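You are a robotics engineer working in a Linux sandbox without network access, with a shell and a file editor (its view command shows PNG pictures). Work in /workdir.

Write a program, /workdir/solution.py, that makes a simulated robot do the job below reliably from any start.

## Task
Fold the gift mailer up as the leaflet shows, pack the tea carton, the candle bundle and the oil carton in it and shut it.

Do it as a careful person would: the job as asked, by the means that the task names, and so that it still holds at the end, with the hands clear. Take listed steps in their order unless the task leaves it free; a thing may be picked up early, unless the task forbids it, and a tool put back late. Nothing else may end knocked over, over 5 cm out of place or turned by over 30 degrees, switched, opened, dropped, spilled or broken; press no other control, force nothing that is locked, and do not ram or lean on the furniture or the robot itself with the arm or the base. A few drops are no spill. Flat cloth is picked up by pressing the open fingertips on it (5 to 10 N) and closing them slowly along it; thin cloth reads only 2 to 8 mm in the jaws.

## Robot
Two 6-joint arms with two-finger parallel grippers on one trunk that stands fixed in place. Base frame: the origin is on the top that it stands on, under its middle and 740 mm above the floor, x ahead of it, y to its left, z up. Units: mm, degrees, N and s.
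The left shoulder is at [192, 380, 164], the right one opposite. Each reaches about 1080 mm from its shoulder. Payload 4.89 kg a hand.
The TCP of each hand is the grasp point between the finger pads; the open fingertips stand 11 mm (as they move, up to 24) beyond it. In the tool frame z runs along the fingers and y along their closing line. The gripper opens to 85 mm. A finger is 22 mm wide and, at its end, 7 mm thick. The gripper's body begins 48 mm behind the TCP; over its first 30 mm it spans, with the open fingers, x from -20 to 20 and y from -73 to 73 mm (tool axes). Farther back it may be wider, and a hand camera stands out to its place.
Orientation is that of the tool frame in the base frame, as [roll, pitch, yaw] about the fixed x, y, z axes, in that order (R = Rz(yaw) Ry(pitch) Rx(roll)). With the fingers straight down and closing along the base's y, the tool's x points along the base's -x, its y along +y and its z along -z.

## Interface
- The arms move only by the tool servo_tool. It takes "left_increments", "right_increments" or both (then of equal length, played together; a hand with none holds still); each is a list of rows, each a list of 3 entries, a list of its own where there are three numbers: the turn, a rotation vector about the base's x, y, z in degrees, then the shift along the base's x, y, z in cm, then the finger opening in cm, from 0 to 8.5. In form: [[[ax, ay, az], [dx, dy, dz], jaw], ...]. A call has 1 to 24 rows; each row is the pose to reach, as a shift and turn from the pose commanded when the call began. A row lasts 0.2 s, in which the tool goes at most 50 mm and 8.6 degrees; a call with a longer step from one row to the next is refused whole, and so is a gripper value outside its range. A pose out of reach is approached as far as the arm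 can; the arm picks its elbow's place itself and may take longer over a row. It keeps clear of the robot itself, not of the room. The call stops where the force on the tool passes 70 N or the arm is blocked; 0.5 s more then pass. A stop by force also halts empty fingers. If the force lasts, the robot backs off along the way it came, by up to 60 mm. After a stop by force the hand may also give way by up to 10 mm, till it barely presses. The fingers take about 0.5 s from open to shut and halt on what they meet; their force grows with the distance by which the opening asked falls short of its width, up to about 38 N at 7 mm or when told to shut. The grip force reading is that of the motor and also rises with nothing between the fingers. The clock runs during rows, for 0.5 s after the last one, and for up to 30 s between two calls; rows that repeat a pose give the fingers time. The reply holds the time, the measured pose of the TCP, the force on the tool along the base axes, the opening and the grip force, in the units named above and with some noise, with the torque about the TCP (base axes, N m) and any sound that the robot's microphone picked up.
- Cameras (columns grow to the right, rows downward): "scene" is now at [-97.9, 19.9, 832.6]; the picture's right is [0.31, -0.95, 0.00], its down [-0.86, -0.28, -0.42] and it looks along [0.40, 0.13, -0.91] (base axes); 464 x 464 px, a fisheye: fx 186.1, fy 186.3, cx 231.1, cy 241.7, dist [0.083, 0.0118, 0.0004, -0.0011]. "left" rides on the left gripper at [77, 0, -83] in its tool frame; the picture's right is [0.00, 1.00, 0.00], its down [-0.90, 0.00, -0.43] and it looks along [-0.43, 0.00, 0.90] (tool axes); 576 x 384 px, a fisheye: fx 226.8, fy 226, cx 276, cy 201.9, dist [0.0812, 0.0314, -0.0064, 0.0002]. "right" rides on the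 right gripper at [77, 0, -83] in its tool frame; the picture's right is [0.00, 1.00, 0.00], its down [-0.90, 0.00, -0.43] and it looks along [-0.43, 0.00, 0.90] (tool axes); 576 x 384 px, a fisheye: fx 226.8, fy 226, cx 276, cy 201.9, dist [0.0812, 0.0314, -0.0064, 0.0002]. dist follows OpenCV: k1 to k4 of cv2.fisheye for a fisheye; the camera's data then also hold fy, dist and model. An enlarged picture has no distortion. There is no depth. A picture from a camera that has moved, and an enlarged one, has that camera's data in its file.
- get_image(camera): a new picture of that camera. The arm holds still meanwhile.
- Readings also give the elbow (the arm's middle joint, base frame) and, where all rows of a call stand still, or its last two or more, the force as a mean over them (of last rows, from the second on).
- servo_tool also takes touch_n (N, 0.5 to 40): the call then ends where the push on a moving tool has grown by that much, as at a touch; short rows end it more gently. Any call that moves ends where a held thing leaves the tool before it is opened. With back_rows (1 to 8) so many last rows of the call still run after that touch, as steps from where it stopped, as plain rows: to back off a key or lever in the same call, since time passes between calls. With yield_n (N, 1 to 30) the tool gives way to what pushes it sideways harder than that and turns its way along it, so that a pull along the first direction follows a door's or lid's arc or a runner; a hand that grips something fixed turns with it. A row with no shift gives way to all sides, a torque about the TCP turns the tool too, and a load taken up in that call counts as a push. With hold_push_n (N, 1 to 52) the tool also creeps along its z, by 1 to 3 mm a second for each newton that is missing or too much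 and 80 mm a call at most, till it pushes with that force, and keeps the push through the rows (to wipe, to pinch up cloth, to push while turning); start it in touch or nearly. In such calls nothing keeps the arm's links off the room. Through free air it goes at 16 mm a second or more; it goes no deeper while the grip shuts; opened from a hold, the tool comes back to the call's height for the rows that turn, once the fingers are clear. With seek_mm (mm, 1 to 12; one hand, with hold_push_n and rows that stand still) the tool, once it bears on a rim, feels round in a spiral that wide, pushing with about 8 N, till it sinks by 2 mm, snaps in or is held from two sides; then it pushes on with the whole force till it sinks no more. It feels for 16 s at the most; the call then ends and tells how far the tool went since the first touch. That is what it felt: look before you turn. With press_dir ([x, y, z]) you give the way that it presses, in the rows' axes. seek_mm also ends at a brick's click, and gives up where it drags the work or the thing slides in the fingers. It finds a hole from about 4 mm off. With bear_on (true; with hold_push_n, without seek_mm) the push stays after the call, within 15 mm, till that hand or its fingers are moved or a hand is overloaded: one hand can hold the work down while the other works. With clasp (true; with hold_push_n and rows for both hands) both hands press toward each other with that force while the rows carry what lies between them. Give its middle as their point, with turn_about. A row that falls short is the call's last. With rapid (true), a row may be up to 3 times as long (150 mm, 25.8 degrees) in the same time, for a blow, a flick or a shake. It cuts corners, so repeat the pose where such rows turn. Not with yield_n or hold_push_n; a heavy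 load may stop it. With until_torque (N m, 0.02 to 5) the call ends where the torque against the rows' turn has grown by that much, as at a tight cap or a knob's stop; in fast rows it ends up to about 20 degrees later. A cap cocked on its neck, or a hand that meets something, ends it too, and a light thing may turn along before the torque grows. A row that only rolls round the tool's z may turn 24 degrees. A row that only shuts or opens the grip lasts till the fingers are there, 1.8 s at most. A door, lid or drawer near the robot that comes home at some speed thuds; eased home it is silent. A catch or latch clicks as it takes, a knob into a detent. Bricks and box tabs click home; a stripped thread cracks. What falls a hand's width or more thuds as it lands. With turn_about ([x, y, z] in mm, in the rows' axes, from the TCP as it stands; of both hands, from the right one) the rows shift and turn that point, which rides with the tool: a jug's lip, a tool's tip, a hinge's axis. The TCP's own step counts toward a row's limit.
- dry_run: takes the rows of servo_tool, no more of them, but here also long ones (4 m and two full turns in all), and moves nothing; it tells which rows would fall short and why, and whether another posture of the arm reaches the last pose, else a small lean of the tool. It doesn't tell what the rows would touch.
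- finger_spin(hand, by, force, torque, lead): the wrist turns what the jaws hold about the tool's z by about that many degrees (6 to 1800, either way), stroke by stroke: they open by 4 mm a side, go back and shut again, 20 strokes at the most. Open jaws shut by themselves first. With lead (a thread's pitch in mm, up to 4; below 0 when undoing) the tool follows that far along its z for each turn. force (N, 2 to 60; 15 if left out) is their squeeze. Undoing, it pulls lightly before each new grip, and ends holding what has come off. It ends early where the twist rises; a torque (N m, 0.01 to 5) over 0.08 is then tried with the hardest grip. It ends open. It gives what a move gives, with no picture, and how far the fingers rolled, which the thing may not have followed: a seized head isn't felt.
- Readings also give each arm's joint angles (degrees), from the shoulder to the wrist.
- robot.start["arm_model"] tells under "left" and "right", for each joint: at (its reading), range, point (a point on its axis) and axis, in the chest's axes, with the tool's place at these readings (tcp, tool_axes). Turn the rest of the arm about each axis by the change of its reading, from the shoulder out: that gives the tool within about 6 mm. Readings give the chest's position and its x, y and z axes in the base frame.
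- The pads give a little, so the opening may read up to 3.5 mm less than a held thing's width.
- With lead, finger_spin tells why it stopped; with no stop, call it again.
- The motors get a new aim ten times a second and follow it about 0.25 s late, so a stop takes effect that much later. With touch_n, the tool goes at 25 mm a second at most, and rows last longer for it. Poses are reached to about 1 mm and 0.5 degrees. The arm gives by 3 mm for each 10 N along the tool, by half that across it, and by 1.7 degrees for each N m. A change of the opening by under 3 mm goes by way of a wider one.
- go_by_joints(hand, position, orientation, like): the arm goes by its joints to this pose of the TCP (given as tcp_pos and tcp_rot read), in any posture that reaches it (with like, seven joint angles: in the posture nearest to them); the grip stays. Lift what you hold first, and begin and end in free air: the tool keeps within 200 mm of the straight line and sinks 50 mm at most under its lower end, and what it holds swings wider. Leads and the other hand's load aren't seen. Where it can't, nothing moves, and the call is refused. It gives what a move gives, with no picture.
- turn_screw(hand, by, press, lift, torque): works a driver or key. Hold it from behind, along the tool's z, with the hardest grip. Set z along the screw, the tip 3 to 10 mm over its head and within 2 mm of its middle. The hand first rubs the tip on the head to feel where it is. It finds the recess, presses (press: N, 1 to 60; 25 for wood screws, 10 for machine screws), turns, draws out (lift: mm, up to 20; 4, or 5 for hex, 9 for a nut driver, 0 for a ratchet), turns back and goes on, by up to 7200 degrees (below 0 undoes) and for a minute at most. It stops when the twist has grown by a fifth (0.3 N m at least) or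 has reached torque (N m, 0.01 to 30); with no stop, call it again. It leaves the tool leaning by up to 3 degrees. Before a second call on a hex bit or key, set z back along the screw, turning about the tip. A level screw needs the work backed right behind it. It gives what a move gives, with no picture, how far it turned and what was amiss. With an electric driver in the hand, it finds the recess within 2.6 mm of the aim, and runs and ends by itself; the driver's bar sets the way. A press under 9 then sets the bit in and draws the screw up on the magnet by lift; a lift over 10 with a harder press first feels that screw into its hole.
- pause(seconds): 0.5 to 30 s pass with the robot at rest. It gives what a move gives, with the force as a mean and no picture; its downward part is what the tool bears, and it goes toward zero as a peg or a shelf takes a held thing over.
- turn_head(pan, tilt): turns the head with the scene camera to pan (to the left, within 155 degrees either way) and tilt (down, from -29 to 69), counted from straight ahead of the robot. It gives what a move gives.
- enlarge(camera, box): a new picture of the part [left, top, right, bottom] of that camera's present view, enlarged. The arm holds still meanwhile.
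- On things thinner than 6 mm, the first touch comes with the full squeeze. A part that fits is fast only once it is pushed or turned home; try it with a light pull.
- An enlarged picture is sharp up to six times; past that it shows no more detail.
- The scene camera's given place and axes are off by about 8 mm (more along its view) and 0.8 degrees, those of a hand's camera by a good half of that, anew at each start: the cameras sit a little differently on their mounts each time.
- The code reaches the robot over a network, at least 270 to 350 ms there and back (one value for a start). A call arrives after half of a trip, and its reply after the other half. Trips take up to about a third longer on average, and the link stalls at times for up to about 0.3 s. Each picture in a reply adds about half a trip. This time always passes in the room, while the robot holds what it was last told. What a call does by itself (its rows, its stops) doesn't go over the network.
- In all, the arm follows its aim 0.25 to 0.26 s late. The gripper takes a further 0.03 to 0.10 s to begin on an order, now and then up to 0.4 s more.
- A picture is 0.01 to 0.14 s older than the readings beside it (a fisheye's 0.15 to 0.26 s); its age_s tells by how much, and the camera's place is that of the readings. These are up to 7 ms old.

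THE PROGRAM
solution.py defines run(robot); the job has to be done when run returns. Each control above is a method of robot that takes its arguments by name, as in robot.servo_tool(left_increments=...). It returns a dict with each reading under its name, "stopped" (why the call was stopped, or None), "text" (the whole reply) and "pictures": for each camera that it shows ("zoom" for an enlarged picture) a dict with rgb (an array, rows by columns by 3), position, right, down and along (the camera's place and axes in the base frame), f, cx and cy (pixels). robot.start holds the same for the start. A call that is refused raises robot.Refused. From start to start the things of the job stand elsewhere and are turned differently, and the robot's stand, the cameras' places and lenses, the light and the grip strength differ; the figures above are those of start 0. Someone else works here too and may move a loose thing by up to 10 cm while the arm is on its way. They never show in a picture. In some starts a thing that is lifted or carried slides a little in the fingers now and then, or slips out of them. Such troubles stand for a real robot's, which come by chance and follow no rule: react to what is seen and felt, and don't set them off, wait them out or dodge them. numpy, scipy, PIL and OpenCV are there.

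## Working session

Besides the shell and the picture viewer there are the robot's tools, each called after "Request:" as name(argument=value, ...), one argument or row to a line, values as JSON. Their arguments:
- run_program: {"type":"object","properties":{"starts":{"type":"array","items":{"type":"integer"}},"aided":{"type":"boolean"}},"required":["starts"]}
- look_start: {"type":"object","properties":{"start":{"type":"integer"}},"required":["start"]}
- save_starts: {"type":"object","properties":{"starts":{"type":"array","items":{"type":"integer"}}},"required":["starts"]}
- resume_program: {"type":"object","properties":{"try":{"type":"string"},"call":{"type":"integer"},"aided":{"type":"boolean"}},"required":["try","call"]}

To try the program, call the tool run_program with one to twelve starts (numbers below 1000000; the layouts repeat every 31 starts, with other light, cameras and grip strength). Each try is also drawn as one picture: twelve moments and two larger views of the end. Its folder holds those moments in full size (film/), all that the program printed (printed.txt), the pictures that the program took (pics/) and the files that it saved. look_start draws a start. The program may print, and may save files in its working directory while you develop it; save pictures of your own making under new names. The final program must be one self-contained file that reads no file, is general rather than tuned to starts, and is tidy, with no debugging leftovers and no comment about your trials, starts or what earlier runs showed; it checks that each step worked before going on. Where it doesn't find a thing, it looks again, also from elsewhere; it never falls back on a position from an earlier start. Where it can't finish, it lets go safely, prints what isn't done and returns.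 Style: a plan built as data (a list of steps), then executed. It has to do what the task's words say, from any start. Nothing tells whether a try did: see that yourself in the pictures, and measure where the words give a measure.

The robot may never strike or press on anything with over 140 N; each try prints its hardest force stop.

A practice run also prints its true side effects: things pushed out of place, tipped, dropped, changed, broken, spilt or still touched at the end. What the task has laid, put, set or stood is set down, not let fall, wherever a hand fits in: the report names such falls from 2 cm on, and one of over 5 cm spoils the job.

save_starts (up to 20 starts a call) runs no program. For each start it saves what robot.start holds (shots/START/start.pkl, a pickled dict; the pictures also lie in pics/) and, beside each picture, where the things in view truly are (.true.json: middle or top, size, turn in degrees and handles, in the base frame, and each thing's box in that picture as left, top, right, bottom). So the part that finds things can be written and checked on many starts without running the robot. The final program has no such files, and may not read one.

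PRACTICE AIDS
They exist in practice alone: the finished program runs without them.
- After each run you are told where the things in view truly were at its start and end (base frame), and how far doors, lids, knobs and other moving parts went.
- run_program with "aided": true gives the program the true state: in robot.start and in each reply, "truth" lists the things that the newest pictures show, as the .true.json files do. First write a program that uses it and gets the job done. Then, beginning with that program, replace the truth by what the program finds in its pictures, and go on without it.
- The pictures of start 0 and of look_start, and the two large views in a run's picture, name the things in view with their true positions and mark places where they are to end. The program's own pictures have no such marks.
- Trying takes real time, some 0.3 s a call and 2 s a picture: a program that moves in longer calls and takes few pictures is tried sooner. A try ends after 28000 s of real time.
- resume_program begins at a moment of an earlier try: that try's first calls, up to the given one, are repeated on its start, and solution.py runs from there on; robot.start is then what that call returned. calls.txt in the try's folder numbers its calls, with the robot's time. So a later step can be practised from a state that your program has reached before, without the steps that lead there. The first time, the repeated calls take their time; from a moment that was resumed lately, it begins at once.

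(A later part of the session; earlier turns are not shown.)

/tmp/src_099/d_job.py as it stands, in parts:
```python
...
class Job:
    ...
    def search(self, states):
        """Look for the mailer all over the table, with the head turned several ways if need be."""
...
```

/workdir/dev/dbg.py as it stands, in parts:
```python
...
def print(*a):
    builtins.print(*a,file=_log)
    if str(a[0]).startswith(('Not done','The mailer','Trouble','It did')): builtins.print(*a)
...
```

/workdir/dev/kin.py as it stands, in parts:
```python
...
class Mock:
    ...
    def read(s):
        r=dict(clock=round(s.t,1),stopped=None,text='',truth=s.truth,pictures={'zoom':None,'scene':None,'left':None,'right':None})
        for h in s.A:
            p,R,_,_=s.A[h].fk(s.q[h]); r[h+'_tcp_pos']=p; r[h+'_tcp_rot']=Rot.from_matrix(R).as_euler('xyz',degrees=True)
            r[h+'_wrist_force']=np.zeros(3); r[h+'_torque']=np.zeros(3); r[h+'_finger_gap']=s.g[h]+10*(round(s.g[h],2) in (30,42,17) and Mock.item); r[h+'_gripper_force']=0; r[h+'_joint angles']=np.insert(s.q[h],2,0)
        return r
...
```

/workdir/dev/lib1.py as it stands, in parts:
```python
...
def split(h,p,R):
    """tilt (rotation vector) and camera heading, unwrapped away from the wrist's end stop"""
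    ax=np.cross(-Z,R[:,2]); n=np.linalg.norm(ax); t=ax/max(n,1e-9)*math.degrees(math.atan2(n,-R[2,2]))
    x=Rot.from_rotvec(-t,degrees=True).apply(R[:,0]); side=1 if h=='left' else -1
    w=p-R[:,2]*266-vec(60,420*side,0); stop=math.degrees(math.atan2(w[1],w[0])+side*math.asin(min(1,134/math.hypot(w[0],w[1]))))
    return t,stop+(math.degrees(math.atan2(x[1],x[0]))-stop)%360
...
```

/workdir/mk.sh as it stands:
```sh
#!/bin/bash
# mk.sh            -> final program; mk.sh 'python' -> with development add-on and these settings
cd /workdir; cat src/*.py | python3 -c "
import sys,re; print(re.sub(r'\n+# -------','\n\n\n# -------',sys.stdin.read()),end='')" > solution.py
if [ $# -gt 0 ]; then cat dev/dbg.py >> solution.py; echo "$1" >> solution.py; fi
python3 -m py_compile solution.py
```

```bash
cd /workdir && sed -n 25,45p runs/099_start151/log.txt; ls runs/099_start151; grep -n "" runs/099_start151/calls.txt | sed -n 290,325p | cut -c1-260
```

```text
[227] t=580 ok roll the left wall in and lock its tabs 
  [250] look1 err [0.1, 1.5, -0.4] [36, 0, 26] | 274,-1,y-90 RI25 RO29
[250] t=638 ok swing the right wall up 
  [259] heard click, click
  [262] look1 err [0.1, 1.2, -0.7] [90, 82, 97] | 274,-1,y-90 RBE90 RI100 RO90 RT80
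[262] t=670 ok roll the right wall in and lock its tabs 
  [268] find oil [-0.0, -2.0, 6.0] 2.8
  [279] no can
  [279] no oil
[299] t=749 ok pack the tea carton tea [-14, 34, 13] y0 t0
[320] t=791 ok pack the candle bundle tea [-14, 34, 13] y0 t0 | can [-21, -27, 13] y0 t0
[350] t=850 ok pack the oil carton tea [-18, 34, 13] y0 t0 | can [-20, -26, 13] y0 t0 | oil [62, 3, 15] y90 t0
  [364] look1 err [0.1, 1.1, 0.0] [89] | 287,-2,y-91 L-33 RG89 T9
[364] t=888 ok fold the right wing in 
  [370] look3 err [0.1, 1.6, -0.2] [] | 287,-2,y-91 
  [393] look1 err [0.4, 1.6, 0.0] [89] | 270,-1,y-90 LG88
[393] t=968 ok fold the left wing in 
  [417] STOP row 4 (left hand): the held thing left the tool; 
  [421] look1 err [0.4, 0.4, 0.1] [92, 88] | 271,-1,y-90 L91 T89
[421] t=1034 ok tuck the flap in and shut the lid tea [-19, 33, 13] y1 t0 | can [-20, -26, 13] y2 t0 | oil [62, 6, 15] y90 t0
The mailer is folded, packed and shut.
calls.txt
film
film.png
log.txt
pics
printed.txt
snap_004.json
snap_007.json
snap_008.json
snap_009.json
snap_010.json
snap_013.json
snap_014.json
snap_015.json
snap_016.json
snap_019.json
snap_020.json
snap_023.json
snap_024.json
snap_027.json
snap_029.json
snap_030.json
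snap_031.json
snap_033.json
snap_036.json
snap_058.json
snap_070.json
snap_073.json
snap_078.json
snap_098.json
snap_100.json
snap_108.json
snap_110.json
snap_115.json
snap_127.json
snap_139.json
snap_141.json
snap_149.json
snap_152.json
snap_157.json
snap_165.json
snap_173.json
snap_178.json
snap_183.json
snap_191.json
snap_199.json
snap_211.json
snap_227.json
snap_232.json
snap_237.json
snap_250.json
snap_262.json
snap_268.json
snap_279.json
snap_286.json
snap_287.json
snap_298.json
snap_299.json
snap_303.json
snap_311.json
snap_312.json
snap_319.json
snap_320.json
snap_323.json
snap_334.json
snap_341.json
snap_342.json
snap_349.json
snap_350.json
snap_353.json
snap_364.json
snap_368.json
snap_369.json
snap_370.json
snap_378.json
snap_382.json
snap_393.json
snap_395.json
snap_401.json
snap_421.json
solution.py
290:290 733.8 s servo_tool
291:291 736.1 s servo_tool
292:292 738.1 s servo_tool
293:293 740.1 s servo_tool
294:294 742.6 s servo_tool
295:295 744.0 s servo_tool
296:296 746.0 s servo_tool
297:297 748.7 s servo_tool
298:298 749.0 s enlarge
299:299 749.7 s enlarge
300:300 755.4 s servo_tool
301:301 756.4 s servo_tool
302:302 757.7 s pause
303:303 758.0 s get_image
304:304 759.3 s servo_tool
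305:305 763.5 s servo_tool
306:306 765.8 s servo_tool
307:307 767.2 s servo_tool
308:308 772.8 s servo_tool
309:309 774.8 s servo_tool
310:310 776.0 s pause
311:311 776.3 s get_image
312:312 776.8 s enlarge
313:313 779.3 s servo_tool
314:314 782.5 s servo_tool
315:315 783.8 s servo_tool
316:316 785.5 s servo_tool
317:317 787.5 s servo_tool
318:318 790.7 s servo_tool
319:319 791.0 s enlarge
320:320 791.6 s enlarge
321:321 797.2 s servo_tool
322:322 798.4 s pause
323:323 798.7 s get_image
324:324 800.1 s servo_tool
325:325 804.0 s servo_tool
```

```bash
cd /workdir && sed -n 1,141p src/g_pack.py; cat src/c_arms.py
```

```text
# ---------------------------------------------------------------- packing

# bridge: the widest gap in its colour, in cells; edges: where its outline lies, as a share of its height;
# grip: how far above its underside the fingertips take it. It is set down at place, tilted toward a heading
# so that the knuckles clear the walls.
Item = namedtuple('Item', 'name size colour bridge edges grip place tilt to')
TEA = Item('tea carton', vec(104, 52, 19), green, 12, 0.5, 9, Frame(-17, 28, 0), 19, -90)
CANDLES = Item('candle bundle', vec(110, 40, 21), yellow, 45, 0.3, 4.5, Frame(-20, -30, 0), 20, 90)
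OIL = Item('oil carton', vec(78, 27, 24), purple, 12, 0.5, 10, Frame(63, 2, 90), 19, 180)
GOODS = TEA, CANDLES, OIL
# Places from which the left hand's camera overlooks the table beside the arm; the right hand mirrors them.
LOOKOUTS = [(270, 650), (380, 520), (70, 760), (345, 340), (330, 250)]
GROUND, WORST_MISFIT = 8, 14


def overlook(job, items):
    """Look for these items with the hand cameras, first on the side where they or the mailer were seen.
    If no view is good, a poor one still tells where to look more closely."""
    misfits = {item.name: WORST_MISFIT for item in items}
    side = job.last_seen.get(items[0].name, job.box).c[1]
    for hand in sorted(job.hands.values(), key=lambda hand: -hand.side * side):
        for x, y in LOOKOUTS:
            spot = vec(x, y * hand.side, 240)
            hand.travel(Key(spot, aim(-90 * hand.side if y > 300 else 180), 85), 240)
            view = job.view(hand.name)
            for item in items:
                seen = find_item(view, item, spot, 380, GROUND)
                if seen and seen[1] < misfits[item.name]:
                    job.last_seen[item.name], misfits[item.name] = seen
            if max(misfits.values()) < 6:
                job.park(hand)
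                return
        job.park(hand)
    missing = [name for name, misfit in misfits.items() if misfit == WORST_MISFIT]
    if missing:
        raise Trouble('not seen: ' + ', '.join(missing))


def survey(job):
    """Find the mailer, the goods and what else stands about."""
    job.look()
    overlook(job, GOODS)
    job.look_round()
    job.clutter = Clutter(job.wide, np.array([job.last_seen[item.name](item.size * (a, b, 0) / 2)
                                              for item in GOODS for a in (-1, 1) for b in (-1, 1)]))
    job.site = choose_site(job)


def grasp_for(hand, place):
    """The item's frame, turned to suit the wrist, and the tool's pose in it: near the arm's base it leans away."""
    out = place.c - hand.base
    place = max(place, Frame(*place.c[:2], place.yaw + 180), key=lambda frame: hand.ease(frame.key((0, 0, 0), aim(0))))
    along, across, _ = place.local(place.c + out) / norm(out)
    lean = ramp(norm(out), 285, 190) * (norm(out) < 268) * vec(
        28 * np.clip(2 * along, -1, 1), 14 * np.sign(across) * ramp(abs(across), 0.7, 0.85))
    return place, aim(0, norm(lean), heading(lean))


def clenched(key, width):
    """The same TCP with the fingers told to shut harder than on a thing of this width."""
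    return key._replace(tip=key.tip + key.R[:, 2] * (tip_length(width - 10) - tip_length(width)), gap=width - 10)


def holds(hand, item):
    return -7.5 < hand.opening - item.size[1] < 5


def outline(item, place):
    """Points round the item's footprint."""
    half = [(a, b, 0) for a in np.linspace(-0.5, 0.5, 23) for b in (-0.5, 0.5)]
    return place(item.size * (half + [(b, a, 0) for a, b, _ in half]))


def sight(job, hand, item):
    """Hover over the item till it is seen well: its frame, the tool's pose in it, and the room on its two sides."""
    place, width = job.last_seen[item.name], item.size[1]
    for _ in range(4):
        place, R = grasp_for(hand, place)
        hand.travel(place.key(Z * 15 - R[:, 2] * 110, R, width + 24), 150)
        job.rig.pause(0.5)
        view = job.view(hand.name)
        seen = find_item(view, item, place.c, 220, GROUND)
        if seen is None or seen[1] > 10:
            job.park(hand)
            overlook(job, [item])
            raise Trouble(f'the {item.name} has moved')
        before, place = place, grasp_for(hand, seen[0])[0]
        job.last_seen[item.name] = place
        if seen[1] < 2.5 and place.near(before, 12, 8):
            break
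    if seen[1] > 6:
        raise Trouble(f'the {item.name} is not seen well')
    others = [(other, find_item(view, other, place.c, 220, GROUND)) for other in GOODS[GOODS.index(item) + 1:]]
    beside = [v for other, seen in others if seen and seen[1] < 6
              for u, v, _ in place.local(outline(other, seen[0])) if abs(u) < 18]
    return place, R, np.array([min([v * sign for v in beside if v * sign > 0] + [99]) - width / 2 for sign in (-1, 1)])


def draw_apart(hand, item, place, R, sign):
    """Slide the item sideways under the fingertips, to make room for a finger."""
    top = GROUND + item.size[2] + droop(R)
    hand.go(place.key(Z * (top + 12), R))
    hand.go(place.key(Z * (top - 12), R, 0, 3), touch_n=2)
    hand.press(5, 10, place.R @ Y * sign * 16)
    hand.lift_off()


def pick(job, item):
    """Take the item up; tell the hand and the tool's pose relative to the item."""
    hand, width = job.hands[LEFT if job.last_seen[item.name].c[1] > 0 else RIGHT], item.size[1]
    place, R, room = sight(job, hand, item)
    if room.min() < 18 + 35 * abs(R[1, 2]) and room.max() > 32:
        draw_apart(hand, item, place, R, np.sign(room[1] - room[0]))
        place, R, room = sight(job, hand, item)
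    play = np.clip((room - 7.5) / 2, 2, 12)
    middle, gap = Y * (play[1] - play[0]) / 2, width + play.sum()
    hand.go(place.key(middle + Z * 45 - R[:, 2] * 5, R, gap))
    hand.go(place.key(middle + Z * (droop(R, gap) - 3), R, gap, 3), touch_n=3)
    ground = hand.tip[2] - droop(R, gap)
    if ground > 12:
        raise Trouble(f'a finger came down on something at the {item.name}')
    hand.believe()
    wide, narrow, shut = (place.key(shift + Z * (ground + max(item.grip, droop(R, gap) + 1)), R, gap)
                          for shift, gap in ((middle, gap), (0, min(gap, width + 6)), (0, width)))
    hand.go(wide, narrow, *[clenched(shut, width)] * 3)
    if not holds(hand, item):
        raise Trouble(f'the {item.name} is not between the fingers')
    return hand, R


def off_centre(job, hand, item):
    """How far the middle of the held item surely lies from the fingertips, along the tool's x."""
    job.rig.pause(0.5)
    view, R = job.view(hand.name), hand.measured()[1] @ aim(0).T
    view.eye, view.axes = (view.eye - hand.tip) @ R, R.T @ view.axes
    seen = find_item(view, item, 0 * Z, 130, -item.grip)
    offset = seen[0].c[0] if seen and seen[1] < 4 else 0
    return offset - np.clip(offset, -4, 4)



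# ---------------------------------------------------------------- the arms

WRIST = 266


def aim(camera, lean=0, to=0):
    """The tool pointing down with its camera at one heading, then leaned with its wrist toward another."""
    x = toward(camera)
    return turn(toward(to + 90) * lean) @ np.column_stack([x, np.cross(-Z, x), -Z])


def tip_length(gap):
    """How far the fingertips stand beyond the TCP."""
    return float(np.interp(gap, [0, 10, 20, 30, 45, 60, 72, 85], [23.9, 24.1, 24, 23.4, 21.7, 19, 15.7, 11]))


def behind(point, way, R):
    """The middle of the shut fingertips when their corner that leads along way is at point."""
    return point - sum(np.sign(axis @ way) * half * axis
                       for axis, half in ((R[:, 0], 11), (R[:, 1], 7)) if abs(axis @ way) > 0.02)


def droop(R, gap=0):
    """How far the lowest corner of leaning fingertips hangs below their middle."""
    x, y, z = abs(R[2])
    return 11 * x + (3.5 + gap / 2) * y + 3.5 * (math.hypot(y, z) - z)


class Rig:
    """The robot and its newest readings."""

    def __init__(self, robot):
        self.robot, self.reading, self.clicks = robot, robot.start, 0
        self.hands = {LEFT: Hand(self, LEFT, 1), RIGHT: Hand(self, RIGHT, -1)}

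    def call(self, control, **arguments):
        try:
            reply = getattr(self.robot, control)(**arguments)
        except self.robot.Refused as refusal:
            raise Trouble(f'{control} was refused: {refusal}') from refusal
        if 'left_tcp_pos' in reply:
            self.reading = reply
        self.clicks += str(reply.get('heard')).count('click')
        return reply

    def pause(self, seconds):
        self.call('pause', seconds=seconds)

    def play(self, paths, **options):
        """Send hands along their rows. After a stop, tell why and how many rows were done."""
        count = max(map(len, paths.values()))
        for first in range(0, count, 24):
            numbers = range(first, min(count, first + 24))
            rows = {hand: [path[min(i, len(path) - 1)] for i in numbers] for hand, path in paths.items()}
            why = self.call('servo_tool', **options, **{
                hand.name + '_increments': [hand.increment(*row) for row in rows[hand]] for hand in rows})['stopped']
            for hand in rows:
                (hand.tcp, hand.R, hand.gap), hand.load = rows[hand][-1], 0
                if why or hand.shortfall:
                    hand.believe()
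                elif 'hold_push_n' in options:
                    hand.tcp = hand.measured()[0]
                elif numbers.stop == count and norm(hand.force) < 1.2:
                    hand.believe(0.5)
            if any('other arm' in hand.shortfall and norm(hand.tcp - rows[hand][-1][0]) > 10 for hand in rows):
                raise Trouble('the arms are too close to each other')
            if why and ('passed its limit' in why or 'blocked' in why) and not self.jolted(why, rows):
                raise Trouble(why.split(';')[0])
            if why:
                row = re.search(r'row (\d+)', why)
                return why, first + (int(row.group(1)) - 1 if row else len(numbers) - 1)
        return None, count

    def jolted(self, why, moving):
        """The hand whose overload caused this stop, if all it did was to bear on the work."""
        return next((hand for hand in self.hands.values()
                     if hand.load and hand not in moving and f'({hand.name} hand)' in why), None)

    def travel(self, goals, height):
        """Move hands together through free air."""
        paths = {hand: hand.rows(hand.route(goal, height)) for hand, goal in goals.items()}
        if paths:
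            self.play(paths)


class Hand:
    """One arm, steered by key poses of its fingertips; tcp, R and gap are what it was last told."""

    def __init__(self, rig, name, side):
        self.rig, self.name, self.side = rig, name, side
        self.base = vec(60, 420 * side, 0)
        self.park = Key(vec(350, 790 * side, 300), aim(180))
        self.tcp, self.R = self.measured()
        self.gap, self.load = self.opening, 0

    @property
    def other(self):
        return self.rig.hands[RIGHT if self.name == LEFT else LEFT]

    @property
    def force(self):
        return np.array(self.rig.reading[self.name + '_wrist_force'])

    @property
    def opening(self):
        return float(np.clip(self.rig.reading[self.name + '_finger_gap'], 0, 85))

    @property
    def shortfall(self):
        """What the newest reply says of rows that were not reached."""
        return ''.join(str(text) for name, text in self.rig.reading.items()
                       if name.startswith(self.name + ' hand out of reach'))

    @property
    def tip(self):
        tcp, R = self.measured()
        return tcp + R[:, 2] * tip_length(self.opening)

    @property
    def here(self):
        return Key(self.tcp + self.R[:, 2] * tip_length(self.gap), self.R, self.gap)

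    def measured(self):
        tcp, angles = (self.rig.reading[self.name + part] for part in ('_tcp_pos', '_tcp_rot'))
        return np.array(tcp, float), Rotation.from_euler('xyz', angles, degrees=True).as_matrix()

    def believe(self, share=1):
        """Take the measured pose for the commanded one, wholly or in part."""
        tcp, R = self.measured()
        share = 1 if norm(tcp - self.tcp) > 5 else share
        self.tcp = self.tcp + (tcp - self.tcp) * share
        self.R = turn(Rotation.from_matrix(R @ self.R.T).as_rotvec(degrees=True) * share) @ self.R

    def increment(self, tcp, R, gap):
        rotation = Rotation.from_matrix(R @ self.R.T).as_rotvec(degrees=True)
        return [rotation.round(3).tolist(), ((tcp - self.tcp) / 10).round(3).tolist(), round(float(gap) / 10, 3)]

    def posture(self, key):
        """The tilt of the tool and the heading of its camera, counted so as not to cross the wrist's end stop."""
        axis = np.cross(-Z, key.R[:, 2])
        tilt = axis / max(norm(axis), 1e-9) * math.degrees(math.atan2(norm(axis), -key.R[2, 2]))
        stop = self.end_stop(key.tip - key.R[:, 2] * WRIST)
        return np.r_[tilt, stop + (heading(turn(-tilt) @ key.R[:, 0]) - stop) % 360]

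    def end_stop(self, wrist):
        out = (wrist - self.base)[:2]
        return heading(out) + self.side * math.degrees(math.asin(min(1, 134 / norm(out))))

    def links(self):
        """Points along the upper arm and the forearm."""
        tcp, R = self.measured()
        wrist, elbow = tcp - R[:, 2] * (WRIST - 24), np.array(self.rig.reading[self.name + '_elbow'])
        along = self.end_stop(wrist)
        aside = toward(along - 90 * self.side) * 130
        return np.vstack([np.linspace(self.base + Z * 164, elbow, 16) + aside,
                          np.linspace(elbow, wrist - aside - toward(along) * 100, 16)])

    def ease(self, key):
        """How many degrees the wrist is from its end stop in this pose."""
        return 180 - abs(self.posture(key)[3] - self.end_stop(key.tip - key.R[:, 2] * WRIST) - 180)

    def rows(self, keys, degrees=8):
        """The rows (TCP, orientation, gap) that lead through these keys."""
        rows, last = [], self.here
        for key in keys:
            start = self.posture(last)
            change = self.posture(key) - start
            shift = key.tip - last.tip
            count = math.ceil(max(
                0.5, norm(shift - (key.R - last.R)[:, 2] * 24) / 46, norm(shift) / key.step - 1e-6,
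                norm(change) / degrees + abs(change[3]) * norm(change[:3]) / 2000, abs(key.gap - last.gap) / 30))
            for share in np.arange(1, count + 1) / count:
                posture, gap = start + change * share, last.gap + (key.gap - last.gap) * share
                R = turn(posture[:3]) @ aim(posture[3])
                rows.append((last.tip + shift * share - R[:, 2] * tip_length(gap), R, gap))
            last = key
        return rows

    def route(self, goal, height, radius=350):
        """Keys that lead to the goal round the arm's own base, at this height or more."""
        start = self.here
        keys = [start._replace(tip=vec(*start.tip[:2], min(110, height)))] if start.tip[2] < min(110, height) else []
        first, last = (key.tip - key.R[:, 2] * WRIST - self.base for key in (start, goal))
        for share in np.linspace(0, 1, int(norm((goal.tip - start.tip)[:2]) / 100) + 2):
            posture = self.posture(start) * (1 - share) + self.posture(goal) * share
            R = turn(posture[:3]) @ aim(posture[3])
            out = toward(heading(first) * (1 - share) + heading(last) * share)
            tip = self.base + out * max(radius, norm((first + (last - first) * share)[:2])) + R[:, 2] * WRIST
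            tip[2] = max(height, start.tip[2] + (goal.tip[2] - start.tip[2]) * share)
            keys.append(Key(tip, R, goal.gap if share else start.gap, goal.step))
        return keys + [goal]

    def go(self, *keys, degrees=8, holding=False, **options):
        """Move through these keys, and tell whether a touch ended it."""
        rows, jolts = self.rows(keys, degrees), 0
        for _ in range(6):
            why, done = self.rig.play({self: rows}, **options)
            if why and self.rig.jolted(why, [self]):
                if jolts:
                    raise Trouble('the work is jammed')
                jolts += 1
                self.other.believe()
                self.other.bear(self.other.load)
            elif not why or 'left the tool' not in why:
                return bool(why)
            elif holding:
                break
            tcp, R, gap = rows[done]
            self.gap = self.opening
            rows = self.rows([Key(tcp + R[:, 2] * tip_length(gap), R, gap)]) + rows[done + 1:]
        raise Trouble(f'the {self.name} hand lost its hold')

    def travel(self, goal, height=200):
        self.go(*self.route(goal, height))
        if norm(self.tip - goal.tip) > 8:
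            self.believe()
            self.go(goal)
        if norm(self.tip - goal.tip) > 12:
            raise Trouble(f'the {self.name} hand does not get there')

    def lower(self, *keys):
        """Come down through what should be free air."""
        if self.go(*keys, touch_n=6) or norm(self.tip - keys[-1].tip) > 6:
            raise Trouble(f'something is in the way of the {self.name} hand')
        self.believe()

    def shift(self, by, rows=1, **options):
        here = self.here
        return self.go(*[here._replace(tip=here.tip + by * (i + 1) / rows) for i in range(rows)], **options)

    def press(self, force, rows, by=0 * Z, **options):
        """Press straight down."""
        self.shift(by, rows, hold_push_n=force, press_dir=[0, 0, -1], **options)

    def bear(self, force):
        """Press down, and keep that push while the other hand works."""
        self.press(force, 5, bear_on=True)
        self.load = force

    def lift_off(self, height=120):
        here = self.here
        self.go(here._replace(tip=here.tip + Z * 20, step=10), here._replace(tip=here.tip + Z * height))

    def give_room(self):
        """Step up and away from the other arm."""
        self.shift(toward(heading(self.tip - self.other.base)) * 36 + Z * 24)

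    def back_out(self):
        """Let go and draw the fingers out along their own line."""
        here = self.here
        if self.opening > 1.5 and self.opening > self.gap:
            here = Key(self.tip, here.R, min(85, self.opening + 10))
            self.go(here, here, here)
        if here.tip[2] < 150:
            clear = here.tip + Z * 4 - here.R[:, 2] * 40
            self.go(here._replace(tip=here.tip + Z * 4), here._replace(tip=clear, step=10),
                    here._replace(tip=vec(*clear[:2], 190), step=25))
```

```bash
cd /workdir && cat dev/rs.py; cat dev/dbg.py | head -150; cat runs/099_start151/snap_312.json | head -c 1500
```

```text
# rs.py 'settings' RUN:CALL:first[:last[:holder]] ...   builds a solution.py that can resume at these
import sys,json,glob,re,subprocess
res=[]
for a in sys.argv[2:]:
    run,call,first,last,holder=(a.split(':')+['',''])[:5]; d='/workdir/runs/'+run; call=int(call)
    t=[float(l.split()[1]) for l in open(d+'/calls.txt') if l.split()[0]==str(call)][0]
    S=[json.load(open(f)) for f in sorted(glob.glob(d+'/snap_*.json')) if int(f[-8:-5])<=call] or [json.load(open(sorted(glob.glob(d+'/snap_*.json'))[0]))]
    goods={x['name']:[*x['centre'][:2],x['yaw']] for s in S for x in s['truth'] if x['name'] in('tea carton','candle bundle','oil carton')}
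    m=re.search(r'goods \[ *([\d.]+)',open(d+'/log.txt').read()); x=float(m.group(1)) if m else float(open('/tmp/sitex').read())
    site='Site(Frame(290,-15,0),[],Frame(315,0,-90),365)' if x==315 else 'Site(Frame(280,-15,0),[],Frame(272,0,-90),315)' if x==272 else f'Site(Frame(388,318,-20),[Frame(420,375,-28),Frame(385,402,-88),Frame(328,392,-92),Frame(272,260,-90)],Frame({x},0,-90),400)'
    res.append(dict(t=t,first=first,last=last,holder=holder,fix=S[-1]['fix'],goods=goods,site=site))
subprocess.run(['/workdir/mk.sh',f'D.res={res!r}\n'+sys.argv[1]],check=True)


# ================= development add-on
import json,builtins
_log=open('log.txt','w',buffering=1)
def print(*a):
    builtins.print(*a,file=_log)
    if str(a[0]).startswith(('Not done','The mailer','Trouble','It did')): builtins.print(*a)
TN={'front wall':'front','back wall':'back','tuck flap':'tuck','lid':'lid'}
for _s in SIDES:
    for _a,_b in (('front ear',)*2,('back ear',)*2,('lid wing','wing'),('outer wall','outer'),('wall top','top'),('inner wall','inner')): TN[f'{_s} {_a}']=f'{_s} {_b}'
class D: res=None; T={}; n=-1; job=None; verbose=0; film=0; first=None; last=None; fix=None; setup=None; tag=''
def _note(r):
    D.n+=1
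    for t in r.get('truth') or []: D.T[t['name'].replace('gift mailer ','')]=dict(t,n=D.n)
def tbox():
    t=D.T['gift mailer']; return Frame(*t['centre'][:2],t['yaw'])
def hinges(all=True):
    ab=lambda n:''.join(w[0] for w in TN[n].replace('wing','G').split()).upper()
    return ' '.join(f"{ab(n)}{t['now']:.0f}" for n,t in sorted(D.T.items()) if n in TN and (all or t['n']==D.n) and abs(t['now'])>0.5 and abs(t['now']-D.shown.get(n,0))>2.5 and not D.shown.update({n:t['now']}))
D.shown={}
def state():
    if 'gift mailer' not in D.T: return ''
    m=D.T['gift mailer']; return f"{m['centre'][0]:.0f},{m['centre'][1]:.0f},y{m['yaw']:.0f}"+(f" t{m['tilt']}" if m['tilt'] else '')+' '+hinges()
def goods():
    if 'gift mailer' not in D.T: return ''
    B=tbox(); return ' | '.join(f"{n[:3]} {np.round(B.local(vec(*t['centre']))).astype(int).tolist()} y{wrap(t['yaw']-B.yaw):.0f} t{t['tilt']}" for n,t in D.T.items() if n in [i.name for i in GOODS] and norm(B.local(vec(*t['centre'])))<200)
_call=Rig.call
def call(self,control,**k):
    r=_call(self,control,**k); _note(r)
    for a,b in r.items():
        if 'out of reach' in a: print(f'  [{D.n}] SHORT',a[:5],str(b)[:110])
    if r.get('stopped') and 'as much as was asked' not in r['stopped']: print(f'  [{D.n}] STOP',r['stopped'][:60].replace('stopped in ',''),*([f"{h.name[0]}{D.job.box.local(h.tip).round().astype(int).tolist()}F{(h.force@D.job.box.R).round().astype(int).tolist()}" for h in self.hands.values()] if D.job.box and 'limit' in r['stopped'] else []))
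    if r.get('heard'): print(f'  [{D.n}] heard',r['heard'])
    if r.get('pictures') and control in('enlarge','get_image') and r.get('truth'):
        j=D.job; json.dump(dict(tag=D.tag,cam='zoom' if control=='enlarge' else k['camera'],truth=r['truth'],fix=j.fixes,angles=j.angles,box=None if j.box is None else j.box.row,read={a:b for a,b in self.reading.items() if 'tcp' in a or 'gap' in a or 'elbow' in a}),open(f'snap_{D.n:03d}.json','w'),default=lambda a:np.asarray(a).tolist())
    if D.film and control=='servo_tool' and D.job.box is not None:
        D.job.close_view([D.job.box(u,v,z) for u in(-D.film,D.film) for v in(-100,180) for z in(0,150)],5)
    if D.verbose and control=='servo_tool' and D.job.box is not None:
        B=D.job.box; o=f"  [{D.n}]"
        for h in self.hands.values():
            if h.name+'_increments' in k or D.verbose>1: o+=f" {h.name[0].upper()}:{','.join('%.0f'%x for x in B.local(h.tip))} F({','.join('%.0f'%x for x in h.force@B.R)}) g{h.opening:.0f}"
        print(o,'touch'*bool(r['stopped']),'|',state())
    return r
Rig.call=call
_look=Job.look
def look(self,states=({},)):
    n=D.n; s=_look(self,states); e=(self.box.row-tbox().row) if 'gift mailer' in D.T else 0*Z; e[2]=wrap(e[2])
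    if len(states)>1 or abs(e).max()>2.5 or D.n>n+1 or not D.T: print(f"  [{D.n}] look{D.n-n} err {e.round(1).tolist() if D.T else self.box.row.round().tolist()} {[int(a) for a in s.values()]} | {state()}")
    return s
Job.look=look
_plan=plan_push
def plan_push(*a):
    r=_plan(*a); print(f'  [{D.n}] push',*r,'from',a[0].row.round().tolist()); return r
_find=find_item
def find_item(view,item,*a):
    r=_find(view,item,*a); t=D.T.get(item.name)
    if r is None: print(f'  [{D.n}] no',item.name[:3])
    elif t and a[-1]<0: D.verbose and print('   in hand',r[0].row.round(1),round(r[1],1))
    elif t:
        e=r[0].row-(*t['centre'][:2],t['yaw']); e[2]=(e[2]+90)%180-90
        if D.verbose or abs(e).max()>5 or r[1]>2.5: print(f'  [{D.n}] find',item.name[:3],e.round(0).tolist(),round(r[1],1))
    return r
_out=carry_out
def carry_out(job,step):
    D.tag=step.name; ok=_out(job,step); print(f"[{D.n}] t={job.rig.reading['clock']:.0f} {'ok' if ok else 'FAILED'} {step.name}",goods() if 'pack' in step.name or 'shut' in step.name else [f.round(1 if c!=SCENE else 2).tolist() for c,f in job.fixes.items()] if 'camera' in step.name else job.site.main.row if 'goods' in step.name and ok else '')
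    return ok
_init=Job.__init__
def init(self,robot):
    _init(self,robot); D.job=self; _note(robot.start)
Job.__init__=init
_run=run
def run(robot):
    names=[s.name for s in PLAN]; idx=lambda w:[i for i,n in enumerate(names) if w in n][0]
    Q=min(D.res,key=lambda q:abs(q['t']-robot.start['clock'])) if D.res and robot.start['clock']>0 else None
    if Q and Q['last'] or D.last: del PLAN[idx(Q and Q['last'] or D.last)+1:]
    if Q:
        done=PLAN[:idx(Q['first'])]
        def resume(job):
            job.fixes={c:np.array(f) for c,f in Q['fix'].items()}; job.wide=job.view(SCENE).sort_colours(job.arms()); job.box=tbox()
            for s in done:
                c=s.check
                while c and c.__closure__:
                    c=[x.cell_contents for x in c.__closure__ if isinstance(x.cell_contents,list) or callable(x.cell_contents) and 'shows' in x.cell_contents.__qualname__]; c=c and c[0]
                    if isinstance(c,list): job.angles.update(c[-1] if c else {}); break
                if 'roll' in s.name: job.locked.add(s.name.split()[2])
            job.last_seen={n:Frame(*r) for n,r in Q['goods'].items()}
            for h in job.hands.values():
                if h.gap<1.5: h.gap=0
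            job.clutter=Clutter(job.wide,[]); job.site=eval(Q['site'])
            if Q['holder']: hold=eval(Q['holder']); job.holder=job.hands[hold.hand],hold; job.holder[0].load=40
        PLAN[:len(done)]=[Step('resume',[resume])]
    _run(robot)
_oc=off_centre
def off_centre(job,hand,item):
    r=_oc(job,hand,item); t=D.T.get(item.name); e=hand.measured()[1].T@(vec(*t['centre'])-hand.tip) if t else 0*Z
    if D.verbose or abs(r-e[0])>5 or abs(r)>4: print(f'  [{D.n}] off',item.name[:3],round(r,1),e.round(1).tolist())
    return r
_sight=sight
def sight(job,hand,item):
    r=_sight(job,hand,item)
    if D.verbose or r[2].min()<32: print(f'  [{D.n}] room',r[2].round().tolist())
    return r
{"tag": "pack the candle bundle", "cam": "zoom", "truth": [{"name": "gift mailer", "centre": [279.0, -1.0, 2.0], "size": [196.0, 123.0, 3.0], "yaw": -91.0, "tilt": 0, "foot_top_z": [0.0, 3.0]}, {"name": "tea carton", "centre": [313.0, 12.0, 13.0], "size": [104.0, 52.0, 19.0], "yaw": -91.0, "tilt": 0, "foot_top_z": [3.0, 22.0]}, {"name": "gift mailer inside", "top": [283.0, -1.0, 3.0], "size": [152.0, 96.0], "yaw": -91.0}, {"name": "candle bundle", "centre": [267.0, 189.0, 129.0], "size": [110.0, 40.0, 21.0], "yaw": -91.0, "tilt": 20, "foot_top_z": [113.0, 146.0]}, {"name": "oil carton", "centre": [203.0, 605.0, 20.0], "size": [78.0, 27.0, 24.0], "yaw": 87.0, "tilt": 0, "foot_top_z": [8.0, 32.0]}, {"name": "gift mailer left wall top", "centre": [281.0, 95.0, 70.0], "moves": "turns", "axis": [1.0, -0.02, 0.0], "pivot": [281.0, 98.0, 70.0], "now": 82.5, "shut_open": [90.0, 0.0]}, {"name": "gift mailer left lid wing", "centre": [373.0, 110.0, 122.0], "handles": [[380.0, 136.0, 133.0]], "moves": "turns", "axis": [0.49, -0.01, 0.87], "pivot": [372.0, 85.0, 120.0], "now": 0.2, "shut_open":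 [90.0, 0.0]}, {"name": "gift mailer left outer wall", "centre": [281.0, 98.0, 36.0], "moves": "turns", "axis": [1.0, -0.02, 0.0], "pivot": [281.0, 98.0, 2.0], "now": 89.6, "shut_open": [90.0, 0.0]}, {"name": "gift mailer left inner wall", "centre": [280.0, 91.0, 37.0], "handles": [[280.0, 90.0, 11.0]], "moves": "turns", "axis": [1.0, -0.02, 0.0], "pivot": [281.0, 91.0, 70.0], "now": 96.9, "shut_op
```

```bash
cd /workdir && cat src/i_plan.py; for r in runs/099_start*; do echo $r; grep -n "pack the" $r/log.txt | cut -c1-150; done
```

```text
# ---------------------------------------------------------------- the plan

Step = namedtuple('Step', 'name acts check', defaults=(None,))
TRIES = 7

FRONT_HOLD = Hold(LEFT, (45, 25), aim(45, 27, 15))
BACK_HOLD = Hold(RIGHT, (-20, -28), aim(-90), ((-20, -37), aim(-90, 16, -90)))
LEFT_HOLD = Hold(LEFT, (-30, 0), aim(180, 18, 180))
RIGHT_HOLD = Hold(RIGHT, (30, 0), aim(0, 18, 0))
INNER_LEFT_HOLD = Hold(LEFT, (-45, 0), aim(180, 8, 180))


def act(function, *arguments):
    return lambda job: function(job, *arguments)


def shows(names, *rows):
    """A check: of these states of these hinges, the picture shows the last."""
    states = [dict(zip(names, np.atleast_1d(row))) for row in rows]
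    return lambda job: job.look(states) is states[-1]


def ear_step(side, end, hold):
    name = f"{side} {'back' if end > 0 else 'front'} ear"
    return Step(f'fold the {name} in', [to_main_site, act(hold_down, hold), act(fold_ear, side, end)],
                shows([name], -42, -10, 20, 45, 82))


def side_steps(side, hold):
    hinges, prepare = [side + ' outer', side + ' top', side + ' inner'], [to_main_site, act(hold_down, hold)]
    rolled = shows(hinges, (36, 0, 26), (51, 20, 45), (51, 42, 65), (50, 90, 34), (25, 54, 33), (90, 82, 97))
    return [Step(f'swing the {side} wall up', [*prepare, act(swing_side, side)],
                 shows(hinges, (0, 0, 0), (3, 0, 24), (36, 0, 26))),
            Step(f'roll the {side} wall in and lock its tabs', [*prepare, act(raise_side, side), act(roll_side, side)],
                 lambda job: rolled(job) and side in job.locked)]


def pack_step(item):
    return Step(f'pack the {item.name}', [Job.release, to_main_site, act(put_in, item)], act(is_packed, item))


def wing_step(side):
    return Step(f'fold the {side} wing in', [to_main_site, act(fold_wing, side)],
                shows([side + ' wing'], 0, 25, 50, 89))


PLAN = [
    Step('set the camera right', [calibrate]),
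    Step('find the mailer and the goods', [survey]),
    Step('raise the front wall', [bring_within_reach, act(hold_down, FRONT_HOLD), raise_front, Job.release],
         shows(['front', 'left front ear', 'right front ear'],
               (0, 0, 0), (18, 0, 0), (40, 0, 0), (60, 0, 0), (83, -10, -10))),
    Step('swing the lid up', [to_back_site, act(hold_down, BACK_HOLD), swing_lid],
         shows(['back', 'lid', 'tuck'], (0, 0, 0), (3, 0, 20), (8, 12, 17), (31, 18, 17))),
    Step('raise the back wall', [to_back_site, act(hold_down, BACK_HOLD), raise_back, Job.release],
         shows(['back', 'lid', 'tuck', 'left back ear', 'right back ear'],
               (31, 18, 17, 0, 0), (45, 3, 15, 0, 0), (65, -15, 8, -15, -15), (86, -30, 6, -42, -42))),
    ear_step(RIGHT, 1, LEFT_HOLD),
    ear_step(RIGHT, -1, LEFT_HOLD),
    ear_step(LEFT, 1, RIGHT_HOLD),
    ear_step(LEFT, -1, RIGHT_HOLD),
    *side_steps(LEFT, RIGHT_HOLD),
    *side_steps(RIGHT, INNER_LEFT_HOLD),
    *map(pack_step, GOODS),
    wing_step(RIGHT),
    wing_step(LEFT),
    Step('tuck the flap in and shut the lid', [to_main_site, act(hold_wall, LEFT), fold_tuck, shut_lid],
         shows(['lid', 'tuck'], (-30, 6), (-28, 70), (0, 70), (25, 70), (50, 70), (70, 80), (92, 88))),
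]


def carry_out(job, step):
    """Do a step till its check passes; after a trouble the hands withdraw, and it begins with a fresh look."""
    troubled = False
    for _ in range(TRIES):
        try:
            if troubled and step.check and step.check(job):
                return True
            for action in step.acts:
                action(job)
            if not step.check or step.check(job):
                return True
            troubled = False
            print(f'It did not work to {step.name}.')
        except (Trouble, ValueError, cv2.error) as trouble:
            troubled = True
            print(f'Trouble while trying to {step.name}: {trouble}.')
            job.withdraw()
    return False


def run(robot):
    job = Job(robot)
    for number, step in enumerate(PLAN):
        if not carry_out(job, step):
            print('Not done: ' + '; '.join(left.name for left in PLAN[number:]) + '.')
            break
    else:
        print('The mailer is folded, packed and shut.')
    job.withdraw()
runs/099_start123
29:[268] t=699 ok pack the tea carton tea [-19, 34, 13] y-180 t0
31:[289] t=744 ok pack the candle bundle tea [-19, 34, 13] y-180 t0 | can [-20, -28, 13] y-179 t0
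33:[322] t=817 ok pack the oil carton tea [-26, 31, 13] y-179 t0 | can [-27, -27, 13] y-178 t0 | oil [60, 3, 15] y-90 t0
runs/099_start127
33:[283] t=720 ok pack the tea carton tea [-16, 34, 13] y0 t0
34:[303] t=761 ok pack the candle bundle tea [-17, 34, 13] y0 t0 | can [-20, -23, 13] y1 t0
35:[323] t=802 ok pack the oil carton tea [-16, 35, 13] y0 t0 | can [-21, -22, 13] y0 t0 | oil [59, 5, 15] y90 t0
runs/099_start128
34:[282] t=726 ok pack the tea carton tea [-13, 34, 13] y-180 t0
36:[302] t=768 ok pack the candle bundle tea [-12, 34, 13] y-180 t0 | can [-20, -28, 13] y-180 t0
37:[321] t=808 ok pack the oil carton tea [-16, 34, 13] y-179 t0 | can [-20, -28, 13] y-180 t0 | oil [62, 1, 15] y-90 t0
runs/099_start129
31:[287] t=723 ok pack the tea carton tea [-18, 34, 13] y0 t0
32:[307] t=765 ok pack the candle bundle tea [-18, 34, 13] y0 t0 | can [-20, -23, 13] y0 t0
33:[326] t=805 ok pack the oil carton tea [-24, 34, 13] y0 t0 | can [-27, -23, 13] y0 t0 | oil [61, 2, 15] y90 t0
runs/099_start131
30:[282] t=704 ok pack the tea carton tea [-15, 34, 13] y-180 t0
31:[302] t=746 ok pack the candle bundle tea [-15, 34, 13] y-180 t0 | can [-20, -23, 13] y-180 t0
32:[321] t=785 ok pack the oil carton tea [-21, 34, 13] y-180 t0 | can [-25, -24, 13] y-180 t0 | oil [62, 3, 15] y-90 t0
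runs/099_start132
33:[300] t=759 ok pack the tea carton tea [-18, 34, 13] y0 t0
34:[320] t=800 ok pack the candle bundle tea [-19, 34, 13] y0 t0 | can [-20, -25, 13] y0 t0
35:[339] t=840 ok pack the oil carton tea [-24, 34, 13] y1 t0 | can [-25, -26, 13] y1 t0 | oil [60, 1, 15] y90 t0
runs/099_start134
32:[268] t=685 ok pack the tea carton tea [-17, 34, 13] y-180 t0
33:[288] t=727 ok pack the candle bundle tea [-17, 34, 13] y-180 t0 | can [-21, -23, 13] y-180 t0
34:[307] t=766 ok pack the oil carton tea [-22, 34, 13] y-180 t0 | can [-23, -24, 13] y-179 t0 | oil [62, 2, 15] y-90 t0
runs/099_start135
34:[273] t=699 ok pack the tea carton tea [-20, 35, 13] y-180 t0
35:[293] t=742 ok pack the candle bundle tea [-19, 34, 13] y-180 t0 | can [-24, -27, 13] y-180 t0
36:[312] t=781 ok pack the oil carton tea [-23, 33, 13] y-178 t0 | can [-24, -27, 13] y-180 t0 | oil [62, -1, 15] y-91 t0
runs/099_start137
30:[283] t=727 ok pack the tea carton tea [-19, 33, 13] y1 t0
31:[303] t=770 ok pack the candle bundle tea [-19, 34, 13] y0 t0 | can [-20, -27, 13] y1 t0
32:[322] t=810 ok pack the oil carton tea [-22, 34, 13] y0 t0 | can [-20, -27, 13] y1 t0 | oil [63, 3, 15] y90 t0
runs/099_start139
32:[300] t=775 ok pack the tea carton tea [-12, 34, 13] y0 t0
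35:[330] t=842 ok pack the candle bundle tea [-12, 34, 13] y0 t0 | can [-18, -24, 13] y0 t0
36:[360] t=906 ok pack the oil carton tea [-16, 34, 13] y0 t0 | can [-18, -24, 13] y0 t0 | oil [61, 2, 15] y90 t0
runs/099_start148
38:[346] t=848 ok pack the tea carton tea [-20, 34, 13] y0 t0
39:[366] t=890 ok pack the candle bundle tea [-20, 34, 13] y0 t0 | can [-23, -24, 13] y0 t0
41:Trouble while trying to pack the oil carton: the right hand lost its hold.
43:[397] t=954 ok pack the oil carton tea [-25, 33, 13] y1 t0 | can [-26, -25, 13] y1 t0 | oil [61, 5, 15] y-90 t0
runs/099_start151
34:[299] t=749 ok pack the tea carton tea [-14, 34, 13] y0 t0
35:[320] t=791 ok pack the candle bundle tea [-14, 34, 13] y0 t0 | can [-21, -27, 13] y0 t0
36:[350] t=850 ok pack the oil carton tea [-18, 34, 13] y0 t0 | can [-20, -26, 13] y0 t0 | oil [62, 3, 15] y90 t0
```

```bash
cd /workdir && cat > /tmp/ct.py <<'E'
import glob,re
for d in sorted(glob.glob('runs/099_start*')):
    L=open(d+'/log.txt').read()
    n=int(re.search(r'\[(\d+)\] t=\d+ ok pack the candle',L).group(1))
    t={int(l.split()[0]):float(l.split()[1]) for l in open(d+'/calls.txt') if l.split()[0].isdigit()}
    print(d[-8:],n,[round(t[i]-t[i-1],1) for i in range(n-8,n-1)])
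E
python3 /tmp/ct.py; sed -n 36,46p runs/099_start148/log.txt; ls runs/099_start151/pics | tail -40 | tr '\n' ' '; ls runs/099_start151/film
```

```text
start123 289 [0.6, 2.6, 3.4, 1.3, 1.9, 2.0, 3.3]
start127 303 [0.5, 2.5, 3.7, 1.3, 1.9, 2.1, 3.2]
start128 302 [0.5, 2.6, 3.2, 1.3, 1.9, 2.1, 3.3]
start129 307 [0.5, 2.6, 3.2, 1.4, 1.8, 2.0, 3.2]
start131 302 [0.5, 2.5, 3.3, 1.2, 1.8, 2.4, 3.2]
start132 320 [0.5, 2.6, 3.6, 1.3, 1.8, 2.1, 3.2]
start134 288 [0.5, 2.6, 3.2, 1.4, 1.8, 2.3, 3.4]
start135 293 [0.6, 2.5, 3.3, 1.5, 1.9, 2.0, 3.3]
start137 303 [0.5, 2.7, 3.4, 1.3, 1.9, 2.4, 3.2]
start139 330 [0.6, 2.6, 3.7, 1.4, 1.9, 2.2, 3.3]
start148 366 [0.5, 2.8, 3.2, 1.3, 1.9, 2.4, 3.2]
start151 320 [0.5, 2.5, 3.2, 1.3, 1.7, 2.0, 3.2]
  [326] no can
  [326] no oil
[346] t=848 ok pack the tea carton tea [-20, 34, 13] y0 t0
[366] t=890 ok pack the candle bundle tea [-20, 34, 13] y0 t0 | can [-23, -24, 13] y0 t0
  [374] STOP row 2 (right hand): the held thing left the tool;
Trouble while trying to pack the oil carton: the right hand lost its hold.
  [378] no oil
[397] t=954 ok pack the oil carton tea [-25, 33, 13] y1 t0 | can [-26, -25, 13] y1 t0 | oil [61, 5, 15] y-90 t0
  [411] look1 err [-0.2, -1.0, 0.4] [89] | 283,-2,y-91 L-35 RG90
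[411] t=994 ok fold the right wing in 
  [425] look1 err [-1.2, -1.2, 0.2] [89] | 280,-4,y-90 LG90 T11
362_zoom.json 362_zoom.png 369_zoom.json 369_zoom.png 370_zoom.json 370_zoom.png 373_left.json 373_left.png 385_left.json 385_left.png 392_left.json 392_left.png 393_zoom.json 393_zoom.png 400_zoom.json 400_zoom.png 401_zoom.json 401_zoom.png 404_zoom.json 404_zoom.png 416_zoom.json 416_zoom.png 420_zoom.json 420_zoom.png 421_zoom.json 421_zoom.png 422_zoom.json 422_zoom.png 431_zoom.json 431_zoom.png 435_zoom.json 435_zoom.png 447_zoom.json 447_zoom.png 449_zoom.json 449_zoom.png 455_zoom.json 455_zoom.png 476_zoom.json 476_zoom.png 00_0s.png
01_34s.png
02_76s.png
03_111s.png
04_160s.png
05_227s.png
06_359s.png
07_504s.png
08_625s.png
09_731s.png
10_907s.png
11_1041s.png
```

```bash
cd /workdir && python3 dev/rs.py 'D.verbose=2; D.film=160; TRIES=1' "099_start151:299:pack the candle:pack the oil"
```

```text
(no output)
```

Request:
resume_program(
  try="099_start151",
  call=299,
  aided=true,
)

```text
start 151: the program ran to its end; ended at 879 s after 91 calls; force stops 0; side effects: none; picture: runs/100_start151/film.png
truly, at the start (base frame, mm): gift mailer middle [200.0, 227.0, 2.0], turned 113.0 degrees; tea carton middle [123.0, 613.0, 18.0], turned 87.0 degrees; gift mailer inside top [197.0, 225.0, 3.0], turned 113.0 degrees; candle bundle middle [283.0, 598.0, 18.0], turned 82.0 degrees; oil carton middle [203.0, 605.0, 20.0], turned 87.0 degrees; gift mailer left front ear middle [335.0, 151.0, 2.0], turned to -0.0 degrees (shut 90.0, open 0.0); gift mailer left inner wall middle [281.0, 37.0, 2.0], turned to 0.0 degrees (shut 90.0, open 0.0); gift mailer left wall top middle [267.0, 71.0, 2.0], turned to 0.0 degrees (shut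 90.0, open 0.0); gift mailer left outer wall middle [252.0, 105.0, 2.0], turned to 0.0 degrees (shut 90.0, open 0.0); gift mailer front wall middle [288.0, 264.0, 2.0], turned to 0.0 degrees (shut 90.0, open 0.0); gift mailer left back ear middle [162.0, 77.0, 2.0], turned to 0.0 degrees (shut 90.0, open 0.0)
truly, at the end (base frame, mm): gift mailer middle [286.0, -1.0, 2.0], turned -91.0 degrees; tea carton middle [320.0, 15.0, 13.0], turned -91.0 degrees; gift mailer inside top [290.0, -1.0, 3.0], turned -91.0 degrees; candle bundle middle [258.0, 20.0, 13.0], turned -91.0 degrees; oil carton middle [288.0, -62.0, 15.0], turned -1.0 degrees; order board middle [208.0, 605.0, 4.0], turned 85.0 degrees
truly, parts that move: gift mailer left front ear turns from 90 (shut) to 0 (open) degrees: -0 at the start, -31.7 to 153 on the way, 89.5 at the end; gift mailer left inner wall turns from 90 (shut) to 0 (open) degrees: 0 at the start, 0 to 108.5 on the way, 96.9 at the end; gift mailer left wall top turns from 90 (shut) to 0 (open) degrees: 0 at the start, -0.9 to 99 on the way, 82.5 at the end; gift mailer left outer wall turns from 90 (shut) to 0 (open) degrees: 0 at the start, 0 to 90.4 on the way, 89.6 at the end; gift mailer front wall turns from 90 (shut) to 0 (open) degrees: 0 at the start, 0 to 148 on the way, 86.3 at the end; gift mailer left back ear turns from 90 (shut) to 0 (open) degrees: 0 at the start, -71.6 to 149 on the way, 89.5 at the end; gift mailer back wall turns from 90 (shut) to 0 (open) degrees: -0 at the start, -0.1 to 159.1 on the way, 89.3 at the end; gift mailer right front ear turns from 90 (shut) to 0 (open) degrees: -0 at the start, -31.7 to 153.3 on the way, 89.6 at the end
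The mailer is folded, packed and shut.
```

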